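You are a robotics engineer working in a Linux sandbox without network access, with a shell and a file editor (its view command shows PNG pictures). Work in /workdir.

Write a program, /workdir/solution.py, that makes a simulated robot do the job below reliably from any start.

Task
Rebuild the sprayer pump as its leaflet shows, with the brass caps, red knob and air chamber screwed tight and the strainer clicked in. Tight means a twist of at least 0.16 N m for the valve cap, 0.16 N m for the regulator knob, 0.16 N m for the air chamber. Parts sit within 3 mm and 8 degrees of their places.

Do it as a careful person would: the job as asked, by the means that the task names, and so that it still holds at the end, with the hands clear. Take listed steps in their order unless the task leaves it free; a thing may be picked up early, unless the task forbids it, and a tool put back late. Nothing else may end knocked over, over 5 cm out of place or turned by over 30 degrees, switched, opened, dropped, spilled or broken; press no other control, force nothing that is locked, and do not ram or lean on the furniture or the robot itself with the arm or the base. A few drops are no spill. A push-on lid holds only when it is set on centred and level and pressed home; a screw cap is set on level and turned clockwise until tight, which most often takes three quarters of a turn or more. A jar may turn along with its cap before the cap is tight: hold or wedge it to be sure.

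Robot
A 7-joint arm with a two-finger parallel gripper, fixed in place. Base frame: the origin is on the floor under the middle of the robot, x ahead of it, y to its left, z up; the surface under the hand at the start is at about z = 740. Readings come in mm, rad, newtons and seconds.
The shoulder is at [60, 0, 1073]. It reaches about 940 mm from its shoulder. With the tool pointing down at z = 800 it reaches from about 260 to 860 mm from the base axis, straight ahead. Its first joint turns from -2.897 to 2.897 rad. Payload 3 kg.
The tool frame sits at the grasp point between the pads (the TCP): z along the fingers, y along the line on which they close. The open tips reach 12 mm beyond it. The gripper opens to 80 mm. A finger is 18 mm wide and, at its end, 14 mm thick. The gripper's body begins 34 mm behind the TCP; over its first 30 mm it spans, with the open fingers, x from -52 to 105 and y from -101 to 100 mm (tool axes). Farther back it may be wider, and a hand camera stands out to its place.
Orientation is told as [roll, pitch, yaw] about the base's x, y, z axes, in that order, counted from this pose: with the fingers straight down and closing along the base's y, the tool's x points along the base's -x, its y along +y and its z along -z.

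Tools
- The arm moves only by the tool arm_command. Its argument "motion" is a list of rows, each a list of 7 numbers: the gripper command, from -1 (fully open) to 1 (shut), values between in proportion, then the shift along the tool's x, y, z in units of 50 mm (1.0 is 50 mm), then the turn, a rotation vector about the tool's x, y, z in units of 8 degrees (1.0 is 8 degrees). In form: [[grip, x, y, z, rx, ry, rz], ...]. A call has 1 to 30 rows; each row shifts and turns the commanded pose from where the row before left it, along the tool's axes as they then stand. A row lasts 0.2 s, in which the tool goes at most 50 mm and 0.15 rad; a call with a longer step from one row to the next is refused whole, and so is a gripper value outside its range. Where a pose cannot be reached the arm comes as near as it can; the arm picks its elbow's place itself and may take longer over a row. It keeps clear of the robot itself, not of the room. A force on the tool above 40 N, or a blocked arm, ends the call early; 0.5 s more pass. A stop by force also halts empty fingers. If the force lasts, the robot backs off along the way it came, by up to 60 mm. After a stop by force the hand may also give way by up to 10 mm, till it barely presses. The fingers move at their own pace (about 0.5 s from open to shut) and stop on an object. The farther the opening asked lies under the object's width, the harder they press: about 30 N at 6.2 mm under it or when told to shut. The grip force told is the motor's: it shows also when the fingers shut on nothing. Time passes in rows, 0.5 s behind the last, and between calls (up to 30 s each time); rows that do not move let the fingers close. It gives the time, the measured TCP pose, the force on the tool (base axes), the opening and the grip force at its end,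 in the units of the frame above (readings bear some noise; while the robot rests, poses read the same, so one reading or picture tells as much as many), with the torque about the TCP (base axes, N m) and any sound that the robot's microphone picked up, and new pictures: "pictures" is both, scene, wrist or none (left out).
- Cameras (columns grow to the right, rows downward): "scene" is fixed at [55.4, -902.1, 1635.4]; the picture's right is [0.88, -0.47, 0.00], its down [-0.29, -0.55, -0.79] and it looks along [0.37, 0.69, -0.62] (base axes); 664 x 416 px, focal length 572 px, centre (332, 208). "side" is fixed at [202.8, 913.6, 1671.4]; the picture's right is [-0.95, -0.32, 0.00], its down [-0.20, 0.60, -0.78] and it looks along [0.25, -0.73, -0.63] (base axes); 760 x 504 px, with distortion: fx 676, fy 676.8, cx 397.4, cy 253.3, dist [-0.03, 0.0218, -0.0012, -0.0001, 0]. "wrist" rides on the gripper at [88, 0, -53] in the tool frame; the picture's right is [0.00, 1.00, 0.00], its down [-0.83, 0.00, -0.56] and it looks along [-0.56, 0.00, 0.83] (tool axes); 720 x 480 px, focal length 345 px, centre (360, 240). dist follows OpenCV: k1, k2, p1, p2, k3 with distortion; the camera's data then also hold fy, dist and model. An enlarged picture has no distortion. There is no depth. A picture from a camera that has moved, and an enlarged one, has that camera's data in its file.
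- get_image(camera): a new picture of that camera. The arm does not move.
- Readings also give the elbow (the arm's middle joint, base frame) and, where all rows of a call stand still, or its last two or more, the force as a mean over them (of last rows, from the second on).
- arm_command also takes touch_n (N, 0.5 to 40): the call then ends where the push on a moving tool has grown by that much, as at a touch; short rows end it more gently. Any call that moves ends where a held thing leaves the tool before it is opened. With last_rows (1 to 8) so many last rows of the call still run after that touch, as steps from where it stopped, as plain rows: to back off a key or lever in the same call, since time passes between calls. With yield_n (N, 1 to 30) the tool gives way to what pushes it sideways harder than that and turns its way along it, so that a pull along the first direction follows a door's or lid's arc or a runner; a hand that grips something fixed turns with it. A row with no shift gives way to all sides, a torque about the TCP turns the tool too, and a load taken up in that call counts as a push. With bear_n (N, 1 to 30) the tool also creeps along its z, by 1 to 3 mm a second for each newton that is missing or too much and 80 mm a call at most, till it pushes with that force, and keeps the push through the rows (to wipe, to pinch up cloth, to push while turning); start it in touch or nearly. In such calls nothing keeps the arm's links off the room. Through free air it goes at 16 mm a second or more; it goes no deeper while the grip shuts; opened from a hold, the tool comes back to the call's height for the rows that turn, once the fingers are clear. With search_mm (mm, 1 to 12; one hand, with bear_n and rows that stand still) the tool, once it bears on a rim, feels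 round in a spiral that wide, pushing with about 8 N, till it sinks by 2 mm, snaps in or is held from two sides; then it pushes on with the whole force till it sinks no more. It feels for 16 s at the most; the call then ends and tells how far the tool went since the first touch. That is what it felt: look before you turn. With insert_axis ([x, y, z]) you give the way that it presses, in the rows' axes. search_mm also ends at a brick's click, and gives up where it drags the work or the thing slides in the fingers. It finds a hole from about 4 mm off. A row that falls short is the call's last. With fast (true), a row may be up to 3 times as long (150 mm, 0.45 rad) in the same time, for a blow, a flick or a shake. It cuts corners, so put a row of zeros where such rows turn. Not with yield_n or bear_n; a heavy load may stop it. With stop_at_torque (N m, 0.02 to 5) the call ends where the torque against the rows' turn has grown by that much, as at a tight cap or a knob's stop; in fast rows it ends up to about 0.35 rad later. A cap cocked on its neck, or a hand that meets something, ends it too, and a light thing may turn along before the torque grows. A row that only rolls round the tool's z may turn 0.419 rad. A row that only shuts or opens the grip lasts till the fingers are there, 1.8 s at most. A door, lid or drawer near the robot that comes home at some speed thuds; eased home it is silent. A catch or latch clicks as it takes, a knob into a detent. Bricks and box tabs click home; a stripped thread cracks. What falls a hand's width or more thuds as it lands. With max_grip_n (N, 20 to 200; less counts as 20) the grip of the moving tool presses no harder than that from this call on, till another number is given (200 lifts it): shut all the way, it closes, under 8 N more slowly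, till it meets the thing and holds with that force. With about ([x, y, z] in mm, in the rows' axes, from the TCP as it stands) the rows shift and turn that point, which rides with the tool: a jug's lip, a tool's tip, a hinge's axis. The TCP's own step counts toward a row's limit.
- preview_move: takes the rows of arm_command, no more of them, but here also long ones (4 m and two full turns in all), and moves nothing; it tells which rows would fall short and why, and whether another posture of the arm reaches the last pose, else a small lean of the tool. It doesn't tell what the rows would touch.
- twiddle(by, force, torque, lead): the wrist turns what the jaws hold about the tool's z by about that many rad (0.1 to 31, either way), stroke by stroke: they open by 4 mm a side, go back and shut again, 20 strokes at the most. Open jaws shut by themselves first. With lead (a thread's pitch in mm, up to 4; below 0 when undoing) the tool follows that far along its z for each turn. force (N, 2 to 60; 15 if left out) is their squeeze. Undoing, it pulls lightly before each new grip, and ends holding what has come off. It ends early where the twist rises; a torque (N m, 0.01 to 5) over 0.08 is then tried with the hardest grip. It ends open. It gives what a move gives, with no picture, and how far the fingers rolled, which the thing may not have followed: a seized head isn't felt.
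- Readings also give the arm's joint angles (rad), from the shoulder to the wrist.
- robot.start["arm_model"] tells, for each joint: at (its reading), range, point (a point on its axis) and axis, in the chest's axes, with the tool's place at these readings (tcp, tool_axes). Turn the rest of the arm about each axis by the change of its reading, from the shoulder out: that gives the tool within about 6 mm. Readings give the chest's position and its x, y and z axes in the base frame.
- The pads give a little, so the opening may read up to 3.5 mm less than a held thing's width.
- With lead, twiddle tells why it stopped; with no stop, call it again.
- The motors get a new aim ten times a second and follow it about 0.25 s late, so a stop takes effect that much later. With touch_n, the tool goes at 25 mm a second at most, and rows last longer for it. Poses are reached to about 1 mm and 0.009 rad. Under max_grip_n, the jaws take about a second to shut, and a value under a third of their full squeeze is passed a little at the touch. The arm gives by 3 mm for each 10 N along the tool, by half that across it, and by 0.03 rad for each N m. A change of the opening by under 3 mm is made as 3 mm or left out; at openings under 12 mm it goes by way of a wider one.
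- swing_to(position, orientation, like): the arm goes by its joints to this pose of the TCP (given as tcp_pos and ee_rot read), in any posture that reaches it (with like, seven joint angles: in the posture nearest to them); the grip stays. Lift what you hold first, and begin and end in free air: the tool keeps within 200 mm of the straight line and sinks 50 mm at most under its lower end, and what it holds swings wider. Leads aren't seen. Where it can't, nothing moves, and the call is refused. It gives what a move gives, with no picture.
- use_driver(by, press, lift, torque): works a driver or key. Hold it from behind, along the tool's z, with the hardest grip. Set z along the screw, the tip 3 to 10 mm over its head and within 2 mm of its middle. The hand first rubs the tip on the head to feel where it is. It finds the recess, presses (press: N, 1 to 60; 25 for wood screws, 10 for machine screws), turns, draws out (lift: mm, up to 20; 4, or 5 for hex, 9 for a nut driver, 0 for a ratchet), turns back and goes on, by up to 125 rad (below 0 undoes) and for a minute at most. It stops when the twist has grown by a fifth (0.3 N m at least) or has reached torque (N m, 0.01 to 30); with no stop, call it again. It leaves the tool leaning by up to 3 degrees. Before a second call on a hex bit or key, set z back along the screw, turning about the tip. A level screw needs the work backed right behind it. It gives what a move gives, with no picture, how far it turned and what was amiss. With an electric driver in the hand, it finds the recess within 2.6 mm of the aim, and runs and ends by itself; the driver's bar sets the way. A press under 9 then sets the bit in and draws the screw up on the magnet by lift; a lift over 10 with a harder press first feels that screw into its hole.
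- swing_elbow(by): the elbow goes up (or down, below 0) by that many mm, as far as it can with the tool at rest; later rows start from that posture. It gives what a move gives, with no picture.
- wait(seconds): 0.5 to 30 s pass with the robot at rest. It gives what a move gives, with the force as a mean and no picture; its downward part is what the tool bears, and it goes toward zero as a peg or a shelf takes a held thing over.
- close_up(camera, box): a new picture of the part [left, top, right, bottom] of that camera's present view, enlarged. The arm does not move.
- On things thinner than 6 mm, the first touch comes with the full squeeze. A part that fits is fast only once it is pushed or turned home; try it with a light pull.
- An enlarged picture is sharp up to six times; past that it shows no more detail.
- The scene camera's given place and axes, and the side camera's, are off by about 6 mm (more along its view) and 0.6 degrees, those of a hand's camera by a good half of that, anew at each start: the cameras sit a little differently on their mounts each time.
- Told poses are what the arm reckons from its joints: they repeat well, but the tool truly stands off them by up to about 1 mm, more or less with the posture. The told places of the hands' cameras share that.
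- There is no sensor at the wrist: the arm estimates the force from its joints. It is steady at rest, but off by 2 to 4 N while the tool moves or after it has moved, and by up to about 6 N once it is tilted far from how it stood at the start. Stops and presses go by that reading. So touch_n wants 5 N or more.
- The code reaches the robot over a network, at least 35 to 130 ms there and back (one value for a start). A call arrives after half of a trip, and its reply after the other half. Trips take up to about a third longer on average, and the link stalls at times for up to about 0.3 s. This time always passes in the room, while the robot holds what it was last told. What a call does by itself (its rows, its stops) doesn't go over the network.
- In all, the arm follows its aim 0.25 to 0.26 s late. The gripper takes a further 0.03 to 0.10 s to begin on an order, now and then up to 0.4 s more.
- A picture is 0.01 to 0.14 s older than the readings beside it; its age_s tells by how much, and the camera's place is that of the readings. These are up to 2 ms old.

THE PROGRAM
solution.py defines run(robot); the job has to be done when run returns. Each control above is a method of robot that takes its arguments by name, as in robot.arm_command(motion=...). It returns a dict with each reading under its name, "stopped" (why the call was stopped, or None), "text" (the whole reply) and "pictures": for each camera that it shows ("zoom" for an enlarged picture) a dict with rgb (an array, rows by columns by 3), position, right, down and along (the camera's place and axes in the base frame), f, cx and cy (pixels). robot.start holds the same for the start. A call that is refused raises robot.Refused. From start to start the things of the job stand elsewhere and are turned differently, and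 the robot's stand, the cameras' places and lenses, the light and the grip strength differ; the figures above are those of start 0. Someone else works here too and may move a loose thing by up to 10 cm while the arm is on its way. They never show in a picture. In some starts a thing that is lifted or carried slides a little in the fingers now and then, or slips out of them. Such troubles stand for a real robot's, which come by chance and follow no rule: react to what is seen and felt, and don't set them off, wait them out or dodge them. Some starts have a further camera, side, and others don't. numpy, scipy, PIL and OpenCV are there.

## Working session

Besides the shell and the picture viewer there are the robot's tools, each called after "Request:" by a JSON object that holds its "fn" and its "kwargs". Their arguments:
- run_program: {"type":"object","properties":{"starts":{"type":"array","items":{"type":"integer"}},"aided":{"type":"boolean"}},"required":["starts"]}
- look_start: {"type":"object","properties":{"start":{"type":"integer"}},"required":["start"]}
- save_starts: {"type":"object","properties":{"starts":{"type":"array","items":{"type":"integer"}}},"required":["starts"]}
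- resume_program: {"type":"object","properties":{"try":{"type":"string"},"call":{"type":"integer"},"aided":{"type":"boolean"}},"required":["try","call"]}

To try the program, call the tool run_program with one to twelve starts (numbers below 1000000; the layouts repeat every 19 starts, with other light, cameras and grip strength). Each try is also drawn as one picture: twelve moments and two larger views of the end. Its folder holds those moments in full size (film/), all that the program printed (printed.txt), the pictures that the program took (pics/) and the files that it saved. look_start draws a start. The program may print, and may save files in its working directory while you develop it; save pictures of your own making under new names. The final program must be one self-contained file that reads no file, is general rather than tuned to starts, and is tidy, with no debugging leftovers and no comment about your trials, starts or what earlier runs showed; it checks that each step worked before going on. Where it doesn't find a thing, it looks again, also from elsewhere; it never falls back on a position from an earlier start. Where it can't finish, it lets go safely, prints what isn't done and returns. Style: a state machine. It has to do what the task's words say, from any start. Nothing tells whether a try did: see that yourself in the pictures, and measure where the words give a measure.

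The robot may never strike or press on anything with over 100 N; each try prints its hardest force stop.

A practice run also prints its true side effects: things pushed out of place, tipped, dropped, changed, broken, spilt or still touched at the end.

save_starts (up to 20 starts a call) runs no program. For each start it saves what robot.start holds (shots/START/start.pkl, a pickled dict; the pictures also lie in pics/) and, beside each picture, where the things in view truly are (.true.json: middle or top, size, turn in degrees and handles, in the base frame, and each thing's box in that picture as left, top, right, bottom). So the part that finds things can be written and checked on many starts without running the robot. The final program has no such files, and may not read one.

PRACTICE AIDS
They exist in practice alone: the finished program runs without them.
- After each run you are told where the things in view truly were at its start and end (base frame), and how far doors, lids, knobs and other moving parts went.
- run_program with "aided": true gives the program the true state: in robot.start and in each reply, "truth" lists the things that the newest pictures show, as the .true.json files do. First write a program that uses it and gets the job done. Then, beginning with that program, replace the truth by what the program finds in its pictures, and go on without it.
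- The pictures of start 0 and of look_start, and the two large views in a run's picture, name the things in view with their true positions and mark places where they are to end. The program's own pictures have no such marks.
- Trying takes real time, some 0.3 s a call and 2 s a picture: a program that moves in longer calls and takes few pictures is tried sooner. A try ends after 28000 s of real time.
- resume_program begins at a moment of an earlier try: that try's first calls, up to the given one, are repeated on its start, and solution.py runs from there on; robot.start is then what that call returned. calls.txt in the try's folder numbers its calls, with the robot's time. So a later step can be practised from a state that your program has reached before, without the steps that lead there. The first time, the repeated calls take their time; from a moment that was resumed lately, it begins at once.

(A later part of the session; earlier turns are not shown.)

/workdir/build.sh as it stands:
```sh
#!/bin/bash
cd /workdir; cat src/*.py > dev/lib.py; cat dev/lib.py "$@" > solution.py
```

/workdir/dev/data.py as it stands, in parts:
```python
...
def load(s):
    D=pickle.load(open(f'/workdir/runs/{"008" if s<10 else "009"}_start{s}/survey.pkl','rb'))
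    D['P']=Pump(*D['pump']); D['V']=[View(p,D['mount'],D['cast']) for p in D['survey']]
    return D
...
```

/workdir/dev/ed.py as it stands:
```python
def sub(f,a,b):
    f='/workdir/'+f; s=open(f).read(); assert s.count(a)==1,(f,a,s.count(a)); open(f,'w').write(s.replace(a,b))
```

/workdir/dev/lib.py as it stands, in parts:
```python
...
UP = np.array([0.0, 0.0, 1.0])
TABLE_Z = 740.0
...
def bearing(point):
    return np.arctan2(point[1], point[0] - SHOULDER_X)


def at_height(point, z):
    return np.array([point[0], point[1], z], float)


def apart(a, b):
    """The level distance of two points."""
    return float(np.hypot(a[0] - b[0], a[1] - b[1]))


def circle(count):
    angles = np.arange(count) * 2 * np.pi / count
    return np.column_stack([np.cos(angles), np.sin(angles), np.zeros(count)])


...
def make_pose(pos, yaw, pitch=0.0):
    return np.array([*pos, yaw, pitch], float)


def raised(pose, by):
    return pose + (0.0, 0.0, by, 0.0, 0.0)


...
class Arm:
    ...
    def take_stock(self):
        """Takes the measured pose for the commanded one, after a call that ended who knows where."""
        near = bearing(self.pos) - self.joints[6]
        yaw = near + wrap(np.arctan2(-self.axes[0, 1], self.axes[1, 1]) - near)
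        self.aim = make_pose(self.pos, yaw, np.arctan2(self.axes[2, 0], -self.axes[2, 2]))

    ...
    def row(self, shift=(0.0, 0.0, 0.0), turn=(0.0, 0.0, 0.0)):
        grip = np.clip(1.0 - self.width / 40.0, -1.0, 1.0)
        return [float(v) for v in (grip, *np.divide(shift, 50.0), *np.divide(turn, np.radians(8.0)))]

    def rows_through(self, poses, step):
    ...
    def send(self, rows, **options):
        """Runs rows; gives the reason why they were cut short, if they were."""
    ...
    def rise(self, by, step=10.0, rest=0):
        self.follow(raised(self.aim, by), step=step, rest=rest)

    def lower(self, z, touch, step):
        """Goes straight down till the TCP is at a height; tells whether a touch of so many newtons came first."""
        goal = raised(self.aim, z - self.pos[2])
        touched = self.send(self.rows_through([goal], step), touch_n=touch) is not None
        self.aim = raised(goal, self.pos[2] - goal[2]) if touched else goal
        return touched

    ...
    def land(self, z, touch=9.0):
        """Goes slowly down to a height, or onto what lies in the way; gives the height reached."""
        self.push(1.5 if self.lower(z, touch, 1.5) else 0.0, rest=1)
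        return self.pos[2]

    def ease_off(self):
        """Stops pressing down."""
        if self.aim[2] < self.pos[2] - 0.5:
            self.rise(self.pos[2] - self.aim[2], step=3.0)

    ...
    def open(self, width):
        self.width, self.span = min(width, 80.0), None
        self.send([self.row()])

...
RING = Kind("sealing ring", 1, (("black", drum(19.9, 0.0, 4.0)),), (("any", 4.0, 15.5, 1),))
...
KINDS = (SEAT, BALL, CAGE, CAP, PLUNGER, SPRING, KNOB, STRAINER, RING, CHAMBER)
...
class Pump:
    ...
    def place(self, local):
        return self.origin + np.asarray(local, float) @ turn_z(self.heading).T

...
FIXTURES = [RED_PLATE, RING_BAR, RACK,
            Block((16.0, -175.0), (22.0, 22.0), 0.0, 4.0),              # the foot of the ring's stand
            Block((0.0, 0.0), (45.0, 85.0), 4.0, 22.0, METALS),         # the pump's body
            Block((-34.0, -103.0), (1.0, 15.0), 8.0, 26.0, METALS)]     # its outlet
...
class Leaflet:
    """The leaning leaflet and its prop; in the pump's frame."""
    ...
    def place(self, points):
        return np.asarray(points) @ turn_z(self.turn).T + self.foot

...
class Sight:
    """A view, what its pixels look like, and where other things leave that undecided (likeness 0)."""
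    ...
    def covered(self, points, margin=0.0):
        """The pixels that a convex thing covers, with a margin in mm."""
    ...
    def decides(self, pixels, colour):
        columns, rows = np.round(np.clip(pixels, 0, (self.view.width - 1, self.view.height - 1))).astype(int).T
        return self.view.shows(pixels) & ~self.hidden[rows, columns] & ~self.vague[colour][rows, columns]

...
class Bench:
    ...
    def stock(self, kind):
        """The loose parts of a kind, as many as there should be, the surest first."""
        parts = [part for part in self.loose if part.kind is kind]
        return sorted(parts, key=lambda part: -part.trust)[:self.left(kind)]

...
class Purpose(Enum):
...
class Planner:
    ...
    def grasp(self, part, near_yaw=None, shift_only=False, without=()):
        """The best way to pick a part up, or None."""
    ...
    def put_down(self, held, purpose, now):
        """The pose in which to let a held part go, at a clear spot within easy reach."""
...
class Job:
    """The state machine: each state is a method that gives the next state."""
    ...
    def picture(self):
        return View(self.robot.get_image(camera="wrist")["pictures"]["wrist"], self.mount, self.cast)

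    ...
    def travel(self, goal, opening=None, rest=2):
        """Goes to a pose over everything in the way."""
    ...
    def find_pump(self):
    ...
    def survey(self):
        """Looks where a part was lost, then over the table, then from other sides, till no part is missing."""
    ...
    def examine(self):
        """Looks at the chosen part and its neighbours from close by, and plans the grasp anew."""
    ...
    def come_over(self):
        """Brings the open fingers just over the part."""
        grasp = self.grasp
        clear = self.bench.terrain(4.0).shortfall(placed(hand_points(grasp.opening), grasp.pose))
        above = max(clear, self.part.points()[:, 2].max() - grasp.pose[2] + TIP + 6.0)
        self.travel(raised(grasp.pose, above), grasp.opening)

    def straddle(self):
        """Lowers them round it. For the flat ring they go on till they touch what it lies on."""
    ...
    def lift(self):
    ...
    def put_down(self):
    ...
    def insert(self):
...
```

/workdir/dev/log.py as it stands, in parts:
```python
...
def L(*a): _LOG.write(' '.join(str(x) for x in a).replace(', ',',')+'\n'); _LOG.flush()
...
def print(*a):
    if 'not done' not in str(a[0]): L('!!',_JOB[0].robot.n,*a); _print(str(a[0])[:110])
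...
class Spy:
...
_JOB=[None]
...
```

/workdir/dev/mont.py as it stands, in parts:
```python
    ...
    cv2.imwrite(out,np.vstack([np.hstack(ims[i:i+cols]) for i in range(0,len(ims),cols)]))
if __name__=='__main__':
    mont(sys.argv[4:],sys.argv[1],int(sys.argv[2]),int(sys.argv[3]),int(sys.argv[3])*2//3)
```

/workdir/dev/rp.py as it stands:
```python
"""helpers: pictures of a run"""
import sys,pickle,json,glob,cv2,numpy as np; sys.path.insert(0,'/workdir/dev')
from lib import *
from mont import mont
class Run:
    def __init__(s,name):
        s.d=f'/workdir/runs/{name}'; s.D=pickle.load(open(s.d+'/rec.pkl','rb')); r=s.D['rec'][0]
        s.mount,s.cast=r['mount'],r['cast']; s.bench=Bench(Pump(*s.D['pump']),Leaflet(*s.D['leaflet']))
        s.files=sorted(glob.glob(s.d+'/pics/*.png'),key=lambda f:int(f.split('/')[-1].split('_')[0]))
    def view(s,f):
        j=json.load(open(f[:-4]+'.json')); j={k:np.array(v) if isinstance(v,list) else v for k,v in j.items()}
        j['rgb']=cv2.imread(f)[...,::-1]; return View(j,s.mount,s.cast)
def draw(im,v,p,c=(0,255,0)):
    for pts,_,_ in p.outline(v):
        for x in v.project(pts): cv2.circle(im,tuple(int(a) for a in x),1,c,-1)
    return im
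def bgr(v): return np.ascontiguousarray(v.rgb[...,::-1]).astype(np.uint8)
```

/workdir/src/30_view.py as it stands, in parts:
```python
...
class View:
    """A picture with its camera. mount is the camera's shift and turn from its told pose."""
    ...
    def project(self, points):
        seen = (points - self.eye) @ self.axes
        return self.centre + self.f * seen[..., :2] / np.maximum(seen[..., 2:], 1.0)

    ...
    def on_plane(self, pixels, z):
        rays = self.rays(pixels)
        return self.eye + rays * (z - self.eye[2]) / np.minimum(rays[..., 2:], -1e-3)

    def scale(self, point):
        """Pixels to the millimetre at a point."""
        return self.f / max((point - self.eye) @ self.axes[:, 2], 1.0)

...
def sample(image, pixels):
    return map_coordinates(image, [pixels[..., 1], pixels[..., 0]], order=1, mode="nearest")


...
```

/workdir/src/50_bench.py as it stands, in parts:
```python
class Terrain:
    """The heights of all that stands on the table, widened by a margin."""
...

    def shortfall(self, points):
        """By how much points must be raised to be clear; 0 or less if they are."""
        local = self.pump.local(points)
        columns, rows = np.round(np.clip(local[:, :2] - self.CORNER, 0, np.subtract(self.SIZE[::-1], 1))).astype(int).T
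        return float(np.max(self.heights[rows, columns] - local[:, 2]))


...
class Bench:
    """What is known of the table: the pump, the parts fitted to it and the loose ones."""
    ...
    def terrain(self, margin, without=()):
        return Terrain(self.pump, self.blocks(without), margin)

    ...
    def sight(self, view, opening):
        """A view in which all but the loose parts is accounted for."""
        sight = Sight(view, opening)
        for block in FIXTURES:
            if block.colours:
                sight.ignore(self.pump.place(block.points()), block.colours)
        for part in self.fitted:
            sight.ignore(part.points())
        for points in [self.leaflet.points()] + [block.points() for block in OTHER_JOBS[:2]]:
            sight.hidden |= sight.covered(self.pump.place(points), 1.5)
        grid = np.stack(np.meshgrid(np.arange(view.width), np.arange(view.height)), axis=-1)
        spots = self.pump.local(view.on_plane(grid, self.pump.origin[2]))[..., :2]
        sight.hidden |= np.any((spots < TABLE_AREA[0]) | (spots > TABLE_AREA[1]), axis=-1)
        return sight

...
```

Request:
{"fn": "run_program", "kwargs": {"starts": [8,9,10,4,7], "aided": true}}

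```text
start 8: the program ran to its end; ended at 464 s after 290 calls; force stops 0; side effects: none; picture: runs/033_start8/film.png
truly, at the start (base frame, mm): valve seat middle [575.0, 302.0, 744.0], turned 104.0 degrees; valve ball middle [511.0, -45.0, 748.0], turned 85.0 degrees; valve seat middle [696.0, 333.0, 744.0], turned -82.0 degrees; valve ball middle [539.0, 23.0, 748.0], turned 8.0 degrees; valve seat middle [543.0, 85.0, 744.0], turned 33.0 degrees; valve ball middle [712.0, 227.0, 748.0], turned 95.0 degrees; valve seat middle [505.0, 314.0, 744.0], turned -68.0 degrees; valve ball middle [538.0, 130.0, 748.0], turned 11.0 degrees; valve cage middle [590.0, 181.0, 751.0], turned -85.0 degrees; valve cage middle [401.0, 241.0, 751.0], turned 20.0 degrees; valve cage middle [738.0, 150.0, 751.0], turned 20.0 degrees; regulator plunger middle [505.0, 215.0, 754.0], turned -74.0 degrees; regulator spring middle [874.0, 210.0, 751.0], turned -172.0 degrees; sealing ring middle [680.0, -235.0, 757.0], turned -90.0 degrees; valve cap middle [776.0, 81.0, 751.0], turned 49.0 degrees; valve cap middle [606.0, -289.0, 751.0], turned -112.0 degrees
truly, at the end (base frame, mm): valve seat middle [656.0, -100.0, 765.0], turned 102.0 degrees; valve ball middle [511.0, -45.0, 748.0], turned 85.0 degrees; valve seat middle [696.0, 333.0, 744.0], turned -82.0 degrees; valve ball middle [667.0, -42.0, 769.0], turned -80.0 degrees; valve seat middle [543.0, 85.0, 744.0], turned 33.0 degrees; valve ball middle [735.0, 72.0, 748.0], turned 2.0 degrees; valve seat middle [654.0, 0.0, 772.0], turned -116.0 degrees; valve ball middle [538.0, 130.0, 748.0], turned 11.0 degrees; valve cage middle [663.0, -78.0, 776.0], turned -27.0 degrees; valve cage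 middle [401.0, 241.0, 751.0], turned 20.0 degrees; valve cage middle [652.0, -30.0, 772.0], turned -2.0 degrees; regulator plunger middle [646.0, -210.0, 749.0], turned 131.0 degrees; regulator spring middle [874.0, 210.0, 751.0], turned -172.0 degrees; sealing ring middle [687.0, -184.0, 746.0], turned -107.0 degrees; valve cap middle [777.0, 81.0, 751.0], turned 48.0 degrees; valve cap middle [606.0, -289.0, 751.0], turned -112.0 degrees

start 9: the program ran to its end; ended at 580 s after 344 calls; force stops 0; side effects: none; picture: runs/033_start9/film.png
truly, at the start (base frame, mm): valve seat middle [517.0, 47.0, 744.0], turned 36.0 degrees; valve ball middle [600.0, 219.0, 748.0], turned -32.0 degrees; valve seat middle [777.0, 178.0, 744.0], turned -72.0 degrees; valve ball middle [688.0, 200.0, 748.0], turned 124.0 degrees; valve seat middle [700.0, 185.0, 744.0], turned 165.0 degrees; valve ball middle [562.0, -101.0, 748.0], turned 1.0 degrees; valve seat middle [482.0, -120.0, 744.0], turned -73.0 degrees; valve ball middle [764.0, -12.0, 748.0], turned -3.0 degrees; valve cage middle [637.0, 281.0, 751.0], turned -172.0 degrees; valve cage middle [566.0, 50.0, 751.0], turned 14.0 degrees; valve cage middle [736.0, 113.0, 751.0], turned -85.0 degrees; regulator plunger middle [563.0, -34.0, 754.0], turned -175.0 degrees; regulator spring middle [711.0, 240.0, 751.0], turned -6.0 degrees; sealing ring middle [680.0, -285.0, 757.0], turned -90.0 degrees; valve cap middle [767.0, -191.0, 751.0], turned 101.0 degrees; valve cap middle [583.0, -276.0, 751.0], turned 117.0 degrees
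truly, at the end (base frame, mm): valve seat middle [655.0, -63.0, 765.0], turned 51.0 degrees; valve ball middle [661.0, -176.0, 775.0], turned -27.0 degrees; valve seat middle [661.0, -176.0, 765.0], turned 97.0 degrees; valve ball middle [688.0, 200.0, 748.0], turned 124.0 degrees; valve seat middle [700.0, 185.0, 744.0], turned 165.0 degrees; valve ball middle [681.0, -245.0, 748.0], turned -6.0 degrees; valve seat middle [482.0, -120.0, 744.0], turned -73.0 degrees; valve ball middle [764.0, -12.0, 748.0], turned -3.0 degrees; valve cage middle [637.0, 281.0, 751.0], turned -172.0 degrees; valve cage middle [659.0, -238.0, 751.0], turned -17.0 degrees; valve cage middle [642.0, -80.0, 778.0], turned -93.0 degrees; regulator plunger middle [702.0, -67.0, 777.0], turned 102.0 degrees; regulator spring middle [660.0, -89.0, 771.0], turned -65.0 degrees; sealing ring middle [667.0, -206.0, 759.0], turned -146.0 degrees; valve cap middle [666.0, -142.0, 772.0], turned 123.0 degrees; valve cap middle [583.0, -276.0, 751.0], turned 117.0 degrees

start 10: the program ran to its end; ended at 451 s after 303 calls; force stops 0; side effects: none; picture: runs/033_start10/film.png
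truly, at the start (base frame, mm): valve seat middle [576.0, -104.0, 744.0], turned 134.0 degrees; valve ball middle [602.0, 264.0, 748.0], turned 155.0 degrees; valve seat middle [775.0, 399.0, 744.0], turned 8.0 degrees; valve ball middle [725.0, 399.0, 748.0], turned 130.0 degrees; valve seat middle [746.0, 29.0, 744.0], turned 107.0 degrees; valve ball middle [447.0, 100.0, 748.0], turned 162.0 degrees; valve seat middle [419.0, 221.0, 744.0], turned -169.0 degrees; valve ball middle [496.0, 229.0, 748.0], turned 174.0 degrees; valve cage middle [542.0, 360.0, 751.0], turned -151.0 degrees; valve cage middle [528.0, 167.0, 751.0], turned -71.0 degrees; valve cage middle [432.0, 296.0, 751.0], turned -74.0 degrees; regulator plunger middle [731.0, 315.0, 754.0], turned -87.0 degrees; regulator spring middle [489.0, 102.0, 751.0], turned 85.0 degrees; sealing ring middle [680.0, -135.0, 757.0], turned -90.0 degrees; valve cap middle [565.0, 53.0, 751.0], turned 172.0 degrees; valve cap middle [494.0, -71.0, 751.0], turned 98.0 degrees
truly, at the end (base frame, mm):

start 4: the program ran to its end; ended at 608 s after 352 calls; force stops 0; side effects: none; picture: runs/033_start4/film.png
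truly, at the start (base frame, mm): valve seat middle [595.0, -37.0, 744.0], turned -49.0 degrees; valve ball middle [819.0, -16.0, 748.0], turned 63.0 degrees; valve seat middle [552.0, -248.0, 744.0], turned -45.0 degrees; valve ball middle [628.0, -91.0, 748.0], turned -73.0 degrees; valve seat middle [632.0, 124.0, 744.0], turned 114.0 degrees; valve ball middle [734.0, -271.0, 754.0], turned -8.0 degrees; valve seat middle [779.0, 38.0, 744.0], turned -40.0 degrees; valve ball middle [635.0, 68.0, 748.0], turned 60.0 degrees; valve cage middle [813.0, -59.0, 751.0], turned 107.0 degrees; valve cage middle [833.0, -115.0, 751.0], turned 138.0 degrees; valve cage middle [484.0, -165.0, 751.0], turned 58.0 degrees; regulator plunger middle [835.0, 71.0, 754.0], turned -50.0 degrees; regulator spring middle [769.0, 106.0, 751.0], turned 62.0 degrees; sealing ring middle [732.0, -333.0, 757.0], turned -87.0 degrees; valve cap middle [808.0, -337.0, 751.0], turned -64.0 degrees; valve cap middle [651.0, -360.0, 751.0], turned -5.0 degrees
truly, at the end (base frame, mm): valve seat middle [595.0, -37.0, 744.0], turned -49.0 degrees; valve ball middle [700.0, -21.0, 748.0], turned 44.0 degrees; valve seat middle [552.0, -248.0, 744.0], turned -45.0 degrees; valve ball middle [628.0, -91.0, 748.0], turned -73.0 degrees; valve seat middle [696.0, -189.0, 772.0], turned 89.0 degrees; valve ball middle [744.0, -383.0, 748.0], turned -24.0 degrees; valve seat middle [737.0, -188.0, 771.0], turned 23.0 degrees; valve ball middle [720.0, -214.0, 769.0], turned -172.0 degrees; valve cage middle [731.0, -185.0, 786.0], turned 99.0 degrees; valve cage middle [714.0, -180.0, 774.0], turned -119.0 degrees; valve cage middle [484.0, -165.0, 751.0], turned 58.0 degrees; regulator plunger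 middle [745.0, -296.0, 749.0], turned -7.0 degrees; regulator spring middle [713.0, -136.0, 772.0], turned 56.0 degrees; sealing ring middle [717.0, -207.0, 763.0], turned -63.0 degrees; valve cap middle [808.0, -337.0, 751.0], turned -64.0 degrees; valve cap middle [721.0, -108.0, 782.0], turned 170.0 degrees

start 7: the program ran to its end; ended at 425 s after 271 calls; force stops 0; side effects: none; picture: runs/033_start7/film.png
truly, at the start (base frame, mm): valve seat middle [550.0, 258.0, 744.0], turned 143.0 degrees; valve ball middle [450.0, 373.0, 748.0], turned -177.0 degrees; valve seat middle [527.0, 318.0, 744.0], turned -115.0 degrees; valve ball middle [392.0, 791.0, 748.0], turned 3.0 degrees; valve seat middle [318.0, 543.0, 744.0], turned 101.0 degrees; valve ball middle [736.0, 445.0, 748.0], turned 49.0 degrees; valve seat middle [414.0, 706.0, 744.0], turned -43.0 degrees; valve ball middle [406.0, 754.0, 748.0], turned 26.0 degrees; valve cage middle [631.0, 529.0, 751.0], turned 25.0 degrees; valve cage middle [685.0, 484.0, 751.0], turned -69.0 degrees; valve cage middle [369.0, 405.0, 751.0], turned -179.0 degrees; regulator plunger middle [464.0, 438.0, 754.0], turned -118.0 degrees; regulator spring middle [472.0, 691.0, 751.0], turned 179.0 degrees; sealing ring middle [718.0, 315.0, 757.0], turned -45.0 degrees; valve cap middle [592.0, 152.0, 751.0], turned -139.0 degrees; valve cap middle [907.0, 220.0, 751.0], turned 135.0 degrees
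truly, at the end (base frame, mm): valve seat middle [323.0, 524.0, 744.0], turned 89.0 degrees; valve ball middle [618.0, 159.0, 748.0], turned -143.0 degrees; valve seat middle [487.0, 524.0, 744.0], turned 119.0 degrees; valve ball middle [392.0, 791.0, 748.0], turned 3.0 degrees; valve seat middle [312.0, 548.0, 744.0], turned 100.0 degrees; valve ball middle [736.0, 445.0, 748.0], turned 49.0 degrees; valve seat middle [414.0, 706.0, 744.0], turned -43.0 degrees; valve ball middle [406.0, 754.0, 748.0], turned 26.0 degrees; valve cage middle [609.0, 418.0, 772.0], turned 65.0 degrees; valve cage middle [685.0, 484.0, 751.0], turned -69.0 degrees; valve cage middle [576.0, 450.0, 775.0], turned 85.0 degrees; regulator plunger middle [599.0, 396.0, 770.0], turned -5.0 degrees; regulator spring middle [472.0, 691.0, 751.0], turned 179.0 degrees; sealing ring middle [552.0, 456.0, 763.0], turned -172.0 degrees; valve cap middle [485.0, 583.0, 751.0], turned 104.0 degrees; valve cap middle [907.0, 220.0, 751.0], turned 135.0 degrees
```

```bash
cd /workdir && python - <<'E'
import sys; sys.path.insert(0,'dev')
from ed import sub
sub('src/50_bench.py','''    def shortfall(self, points):
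        """By how much points must be raised to be clear; 0 or less if they are."""
        local = self.pump.local(points)
        columns, rows = np.round(np.clip(local[:, :2] - self.CORNER, 0, np.subtract(self.SIZE[::-1], 1))).astype(int).T
        return float(np.max(self.heights[rows, columns] - local[:, 2]))
''','''    def depths(self, points):
        """How far under its surface each point lies."""
        local = self.pump.local(points)
        columns, rows = np.round(np.clip(local[:, :2] - self.CORNER, 0, np.subtract(self.SIZE[::-1], 1))).astype(int).T
        return self.heights[rows, columns] - local[:, 2]

    def shortfall(self, points):
        """By how much points must be raised to be clear; 0 or less if they are."""
        return float(self.depths(points).max())

    def hides(self, points, eye):
        """For each point, whether it stands between that and an eye."""
        ways = (eye - points) / (eye[2] - points[:, 2:])
        return np.any([self.depths(points + ways * rise) > 0 for rise in np.arange(4.0, 90.0, 5.0)], axis=0)
''')
E
cat > src/55_stray.py <<'E'


# ------------------------------------------------------------- parts that have fallen on the pump

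GRAIN = 1.5             # the spacing of the points that stand for such a part


def fresh_pixels(kind, before, sight):
    """Where a sight shows a kind's colours and differs from an earlier view from the same place."""
    view, near = sight.view, np.ones((3, 3), np.uint8)
    source = before.project(view.on_plane(view.grid(), TABLE_Z + 20.0)).astype(np.float32)
    old, new = (np.log(cv2.GaussianBlur(rgb, (0, 0), 0.7) + 24.0)
                for rgb in (cv2.remap(before.rgb, source, None, cv2.INTER_LINEAR), view.rgb))
    old += np.median(new - old, axis=(0, 1))
    change = np.maximum(new - cv2.dilate(old, near), cv2.erode(old, near) - new).max(axis=2)
    colours = [colour for colour, *_ in kind.pieces + kind.faces if colour in ("gleam", *dict(kind.pieces))]
    fresh = (change > 0.12) & (np.max([sight.like[colour] for colour in colours], axis=0) > -0.5)
    fresh = cv2.morphologyEx((fresh & ~sight.hidden).astype(np.uint8), cv2.MORPH_OPEN, np.ones((2, 2)), anchor=(0, 0))
    size = 3 if kind is RING else 9
    return cv2.morphologyEx(fresh, cv2.MORPH_CLOSE, cv2.getStructuringElement(cv2.MORPH_ELLIPSE, (size, size))) > 0


def find_stray(kind, befores, views, bench):
    """Points that fill a part which has come to lie on or against a fixture, however it leans; None if there is none.

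    They are the points that look new from all sides.
    """
    sights = [Sight(view, 80.0) for view in views]
    for sight, part in product(sights, bench.fitted):
        sight.hidden |= sight.covered(part.points(), 2.0)
    masks = [fresh_pixels(kind, before, sight) for before, sight in zip(befores, sights)]
    points = np.vstack([view.on_plane(np.argwhere(mask)[:, ::-1], z) for view, mask in zip(views, masks)
                        for z in TABLE_Z + GRAIN * np.arange(1, 48)])
    points = points[Terrain(bench.pump, FIXTURES, 40.0, floor=0.0).depths(at_height_of(points, TABLE_Z)) > 0]
    points = np.unique(np.round(points / GRAIN), axis=0) * GRAIN
    solid = replace(bench, loose=[]).terrain(0.0)
    points, votes = points[solid.depths(points) < 2.0], 0
    for sight, mask in zip(sights, masks):
        pixels = sight.view.project(points)
        seen = sight.decides(pixels, "steel") & ~solid.hides(points, sight.view.eye)
        votes = votes + np.where(sample(mask.astype(np.float32), pixels) > 0.5, 1, -1 * seen)
    return points, votes, masks
E
python - <<'E'
import sys; sys.path.insert(0,'/workdir/dev')
from ed import sub
sub('src/30_view.py','''    def scale(self, point):''','''    def grid(self):
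        return np.stack(np.meshgrid(np.arange(self.width), np.arange(self.height)), axis=-1)

    def scale(self, point):''')
sub('src/50_bench.py','''        grid = np.stack(np.meshgrid(np.arange(view.width), np.arange(view.height)), axis=-1)
        spots = self.pump.local(view.on_plane(grid, self.pump.origin[2]))[..., :2]
''','''        spots = self.pump.local(view.on_plane(view.grid(), self.pump.origin[2]))[..., :2]
''')
sub('src/55_stray.py','at_height_of(points, TABLE_Z)','points * (1.0, 1.0, 0.0) + UP * TABLE_Z')
E
cat > dev/t32.py <<'E'
import sys,time; sys.path.insert(0,'/workdir/dev')
from rp import *
KN={k.name:k for k in KINDS}
def cases(runs):
    for s in runs:
        D=pickle.load(open(f'/workdir/runs/{s}/drop.pkl','rb')); B=Bench(Pump(*D['pump']),Leaflet(*D['leaflet']))
        V=lambda o:[View(p,D['mount'],D['cast']) for p in o['pics']]
        seen=[]
        for a,b in zip(D['out'],D['out'][1:]):
            T={tuple(t['centre']):t for t in b['truth'] if t['name']==b['kind'] and apart(t['centre'],B.pump.origin)<190}
            T=[t for t in T.values() if all(apart(t['centre'],u['centre'])>3 or u['name']!=t['name'] for u in a['truth'])]
            yield s,KN[b['kind']],V(a),V(b),B,T
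if __name__=='__main__':
    rows=[]
    for s,kind,A,Bv,B,T in cases(sys.argv[1].split(',')):
        if kind.name.split()[-1] not in sys.argv[2].split(','): continue
        t=time.time(); P,votes,masks=find_stray(kind,A,Bv,B); t=time.time()-t
        if not T: continue
        c=np.array(T[-1]['centre']); ims=[]
        for v,m in zip(Bv,masks):
            im=bgr(v); e=m&~(cv2.erode(m.astype(np.uint8),np.ones((3,3)))>0); im[e]=(0,255,0)
            x,y=v.project(c); ims.append(cv2.resize(cv2.getRectSubPix(im,(100,100),(float(x),float(y))),(200,200)))
        for thr in (2,3):
            im=np.zeros((200,400,3),np.uint8); Q=B.pump.local(P[votes>=thr])-B.pump.local(c)
            for q in Q: 
                cv2.circle(im,(int(100+2*q[1]),int(100+2*q[0])),1,(200,200,200),-1)
                if abs(q[0])<50 and abs(q[1])<50: cv2.circle(im,(int(300+2*q[1]),int(100-2*q[2])),1,(200,200,100),-1)
            for x in (100,300): cv2.drawMarker(im,(x,100),(0,0,255))
            cv2.putText(im,f'{len(Q)} near {np.sum(np.hypot(*Q[:,:2].T)<30)} {B.pump.local(c).round()} {T[-1]["tilt"]}',(2,12),0,0.4,(0,255,255)); ims.append(im)
        rows.append(np.hstack(ims)); print(s,kind.name,round(t,1),end='; ')
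    cv2.imwrite('/workdir/dev/o.png',np.vstack(rows[:8]))
E
./build.sh dev/log.py && timeout 300 python dev/t32.py 033_start8,033_start9,033_start10,033_start4,033_start7 ring,spring
```

```text
033_start8 sealing ring 1.0; 033_start9 sealing ring 0.9; 033_start9 regulator spring 1.0; 033_start10 sealing ring 0.9; 033_start4 sealing ring 0.9; 033_start4 regulator spring 1.1; 033_start7 sealing ring 1.0; 
```

View /workdir/dev/o.png

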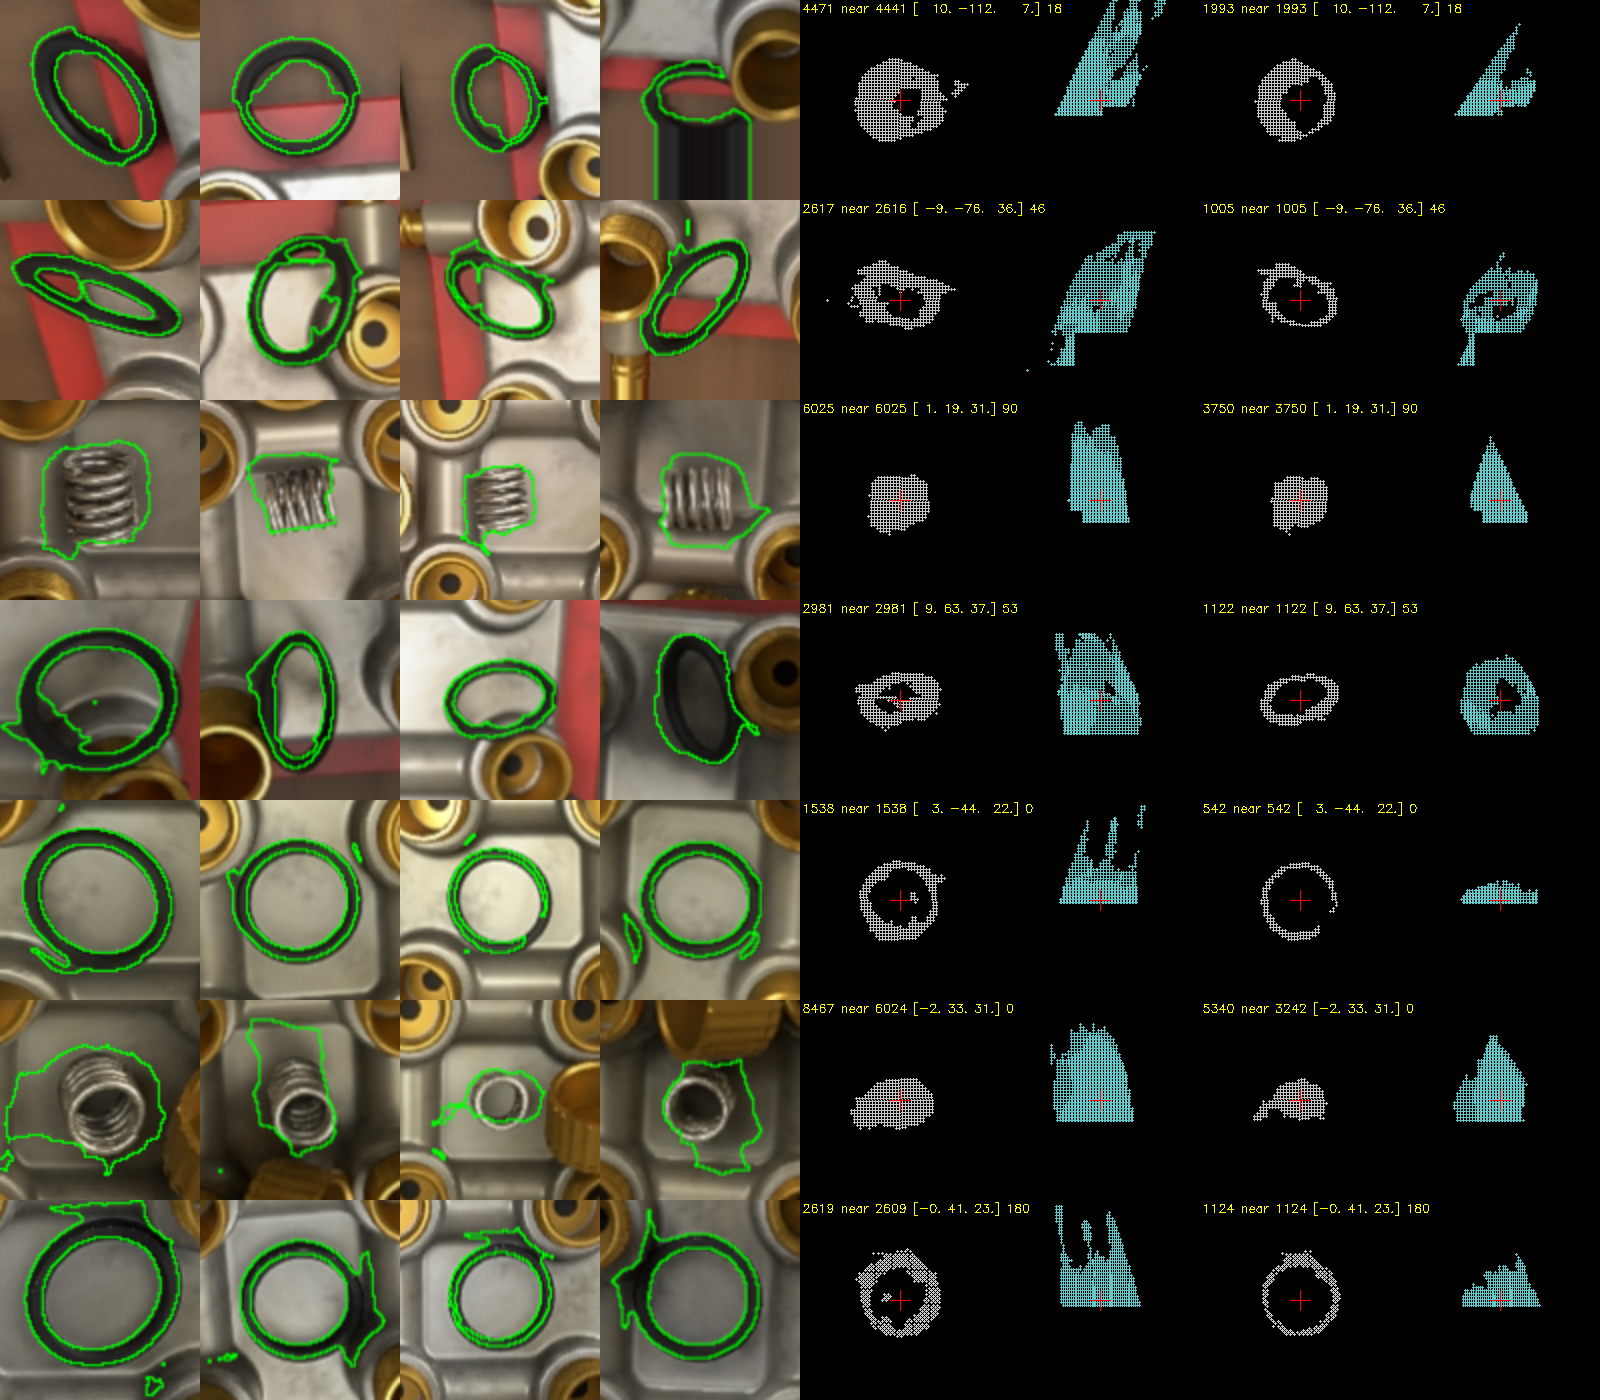

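```bash
cd /workdir && timeout 300 python dev/t32.py 033_start8,033_start9,033_start10,033_start4,033_start7 ball,cage >/dev/null; python -c "
import cv2; im=cv2.imread('dev/o.png'); cv2.imwrite('dev/o.png',cv2.resize(im,None,fx=0.75,fy=0.75,interpolation=cv2.INTER_AREA))"
cat > dev/sq.py <<'E'

# ---- experiment: squeeze the ring across its diameter
def run(robot):
    job=_JOB[0]=Job(Spy(robot)); arm=job.arm
    def where():
        job.picture(); t=[t for t in job.robot.truth if t['name']=='sealing ring']
        return (np.array(t[0]['centre']),t[0]['tilt'],t[0].get('size')) if t else None
    try:
        job.find_pump(); job.survey(); B=job.bench
        job.part=B.stock(RING)[0]; job.grasp=job.planner.grasp(job.part); job.examine(); job.grasp.purpose=Purpose.SHIFT
        job.come_over(); job.straddle(); job.lift(); job.put_down()
        for width in (0.0,12.0,22.0,30.0):
            c=where()[0]; yaw=bearing(c)
            job.travel(make_pose(at_height(c,790),yaw),54.0); arm.land(751.0,6.0); arm.ease_off(); arm.rise(0.5)
            arm.open(width); arm.send([arm.row()]*3); L('closed',width,arm.opening,arm.reply['gripper_force'],where())
            st=arm.send(arm.rows_through([raised(arm.aim,30)],6.0)+[arm.row()]*2); arm.take_stock(); L('lifted',st,arm.opening,arm.reply['gripper_force'],where())
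            arm.lower(753.0,6.0,5.0); arm.open(54.0); arm.rise(40.0,rest=3); L('free',where())
    except Exception: L(traceback.format_exc())
E
./build.sh dev/log.py dev/sq.py
```

```text
(no output)
```

View /workdir/dev/o.png

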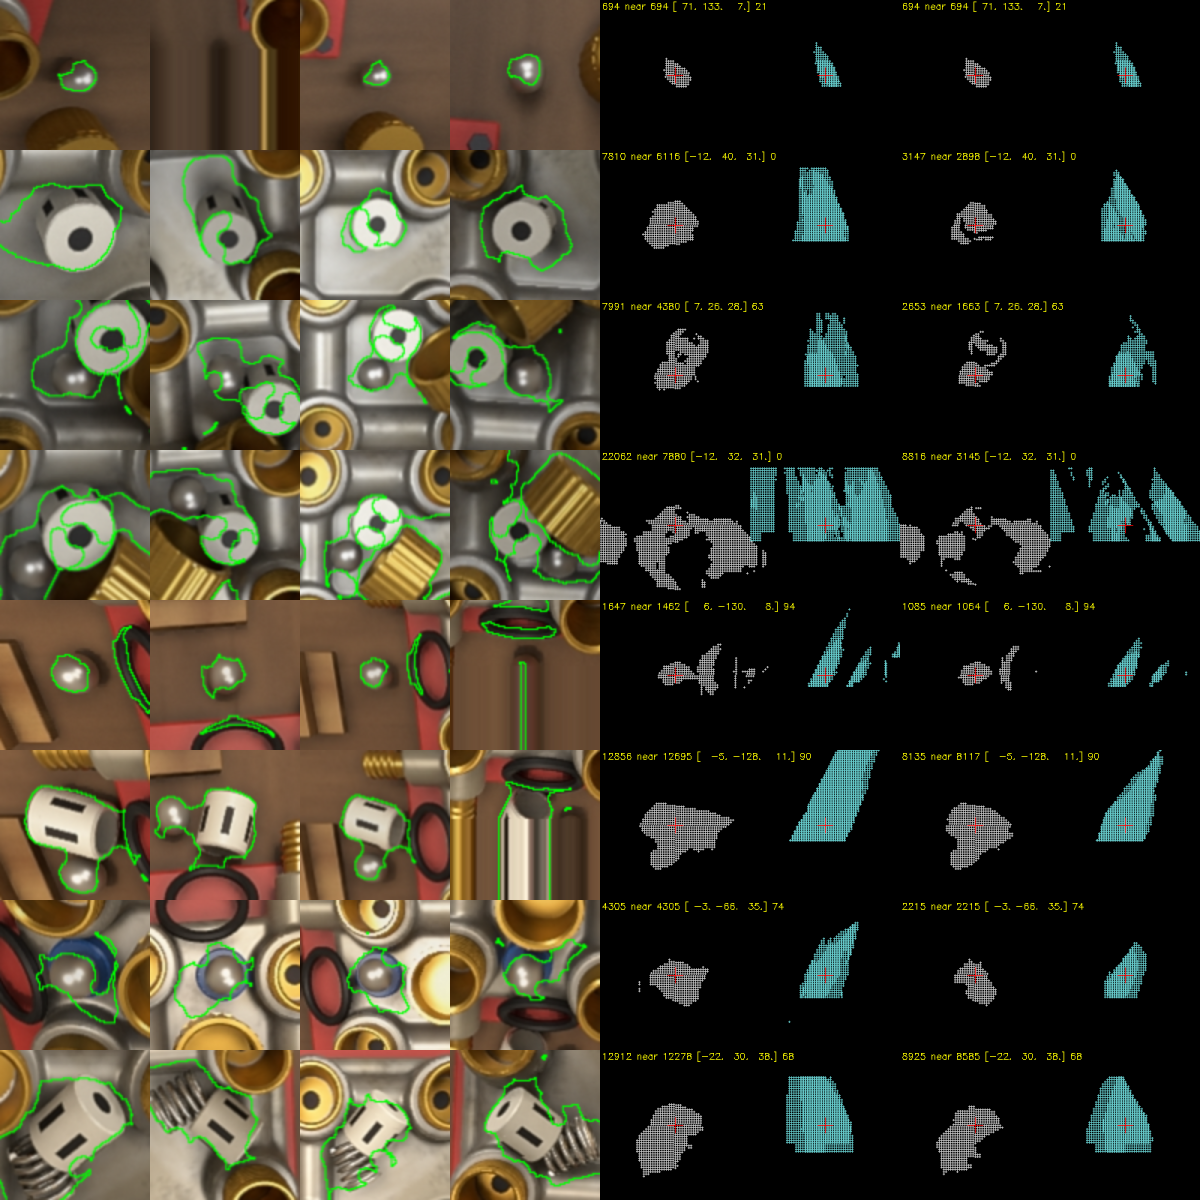

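Request:
{"fn": "run_program", "kwargs": {"starts": [9], "aided": true}}

```text
start 9: the program ran to its end; ended at 175 s after 124 calls; force stops 0; side effects: none; picture: runs/034_start9/film.png
truly, at the start (base frame, mm): valve seat middle [517.0, 47.0, 744.0], turned 36.0 degrees; valve ball middle [600.0, 219.0, 748.0], turned -32.0 degrees; valve seat middle [777.0, 178.0, 744.0], turned -72.0 degrees; valve ball middle [688.0, 200.0, 748.0], turned 124.0 degrees; valve seat middle [700.0, 185.0, 744.0], turned 165.0 degrees; valve ball middle [562.0, -101.0, 748.0], turned 1.0 degrees; valve seat middle [482.0, -120.0, 744.0], turned -73.0 degrees; valve ball middle [764.0, -12.0, 748.0], turned -3.0 degrees; valve cage middle [637.0, 281.0, 751.0], turned -172.0 degrees; valve cage middle [566.0, 50.0, 751.0], turned 14.0 degrees; valve cage middle [736.0, 113.0, 751.0], turned -85.0 degrees; regulator plunger middle [563.0, -34.0, 754.0], turned -175.0 degrees; regulator spring middle [711.0, 240.0, 751.0], turned -6.0 degrees; sealing ring middle [680.0, -285.0, 757.0], turned -90.0 degrees; valve cap middle [767.0, -191.0, 751.0], turned 101.0 degrees; valve cap middle [583.0, -276.0, 751.0], turned 117.0 degrees
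truly, at the end (base frame, mm): valve seat middle [517.0, 47.0, 744.0], turned 36.0 degrees; valve ball middle [600.0, 219.0, 748.0], turned -32.0 degrees; valve seat middle [777.0, 178.0, 744.0], turned -72.0 degrees; valve ball middle [688.0, 200.0, 748.0], turned 124.0 degrees; valve seat middle [700.0, 185.0, 744.0], turned 165.0 degrees; valve ball middle [562.0, -101.0, 748.0], turned 1.0 degrees; valve seat middle [482.0, -120.0, 744.0], turned -73.0 degrees; valve ball middle [764.0, -12.0, 748.0], turned -3.0 degrees; valve cage middle [637.0, 281.0, 751.0], turned -172.0 degrees; valve cage middle [566.0, 50.0, 751.0], turned 14.0 degrees; valve cage middle [736.0, 113.0, 751.0], turned -85.0 degrees; regulator plunger middle [563.0, -34.0, 754.0], turned -175.0 degrees; regulator spring middle [711.0, 240.0, 751.0], turned -6.0 degrees; sealing ring middle [552.0, -341.0, 742.0], turned -140.0 degrees; valve cap middle [767.0, -191.0, 751.0], turned 101.0 degrees; valve cap middle [583.0, -276.0, 751.0], turned 117.0 degrees
```

```bash
cd /workdir && cut -c1-200 runs/034_start9/log.txt
```

```text
85s #53 ring down o5.9 fit[0.1,-1.0] 1.00 sh0.71 co0.81 truth([-0.0,0.6,-0.5],1)
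closed 0.0 16.8 39.7 (array([ 554.,-340., 743.]),3,[40.0,40.0,4.0])
lifted None 16.8 39.3 (array([ 554.,-340., 774.]),3,[40.0,40.0,4.0])
free (array([ 554.,-340., 742.]),0,[40.0,40.0,4.0])
closed 12.0 17.2 23.1 (array([ 554.,-340., 742.]),1,[40.0,40.0,4.0])
lifted None 17.2 22.9 (array([ 554.,-340., 772.]),1,[40.0,40.0,4.0])
free (array([ 554.,-340., 742.]),0,[40.0,40.0,4.0])
closed 22.0 23.0 4.0 (array([ 553.,-340., 742.]),0,[40.0,40.0,4.0])
  #102 arm_command stopped in row 4: the held thing left the tool; the commanded pose is now the measured one {}
lifted stopped in row 4: the held thing left the tool; the commanded pose is now the measured one 22.2 0.0 (array([ 552.,-340., 742.]),0,[40.0,40.0,4.0])
free (array([ 552.,-341., 742.]),0,[40.0,40.0,4.0])
closed 30.0 30.4 1.8 (array([ 552.,-341., 742.]),0,[40.0,40.0,4.0])
lifted None 29.6 0.2 (array([ 552.,-341., 742.]),0,[40.0,40.0,4.0])
free (array([ 552.,-341., 742.]),0,[40.0,40.0,4.0])
```

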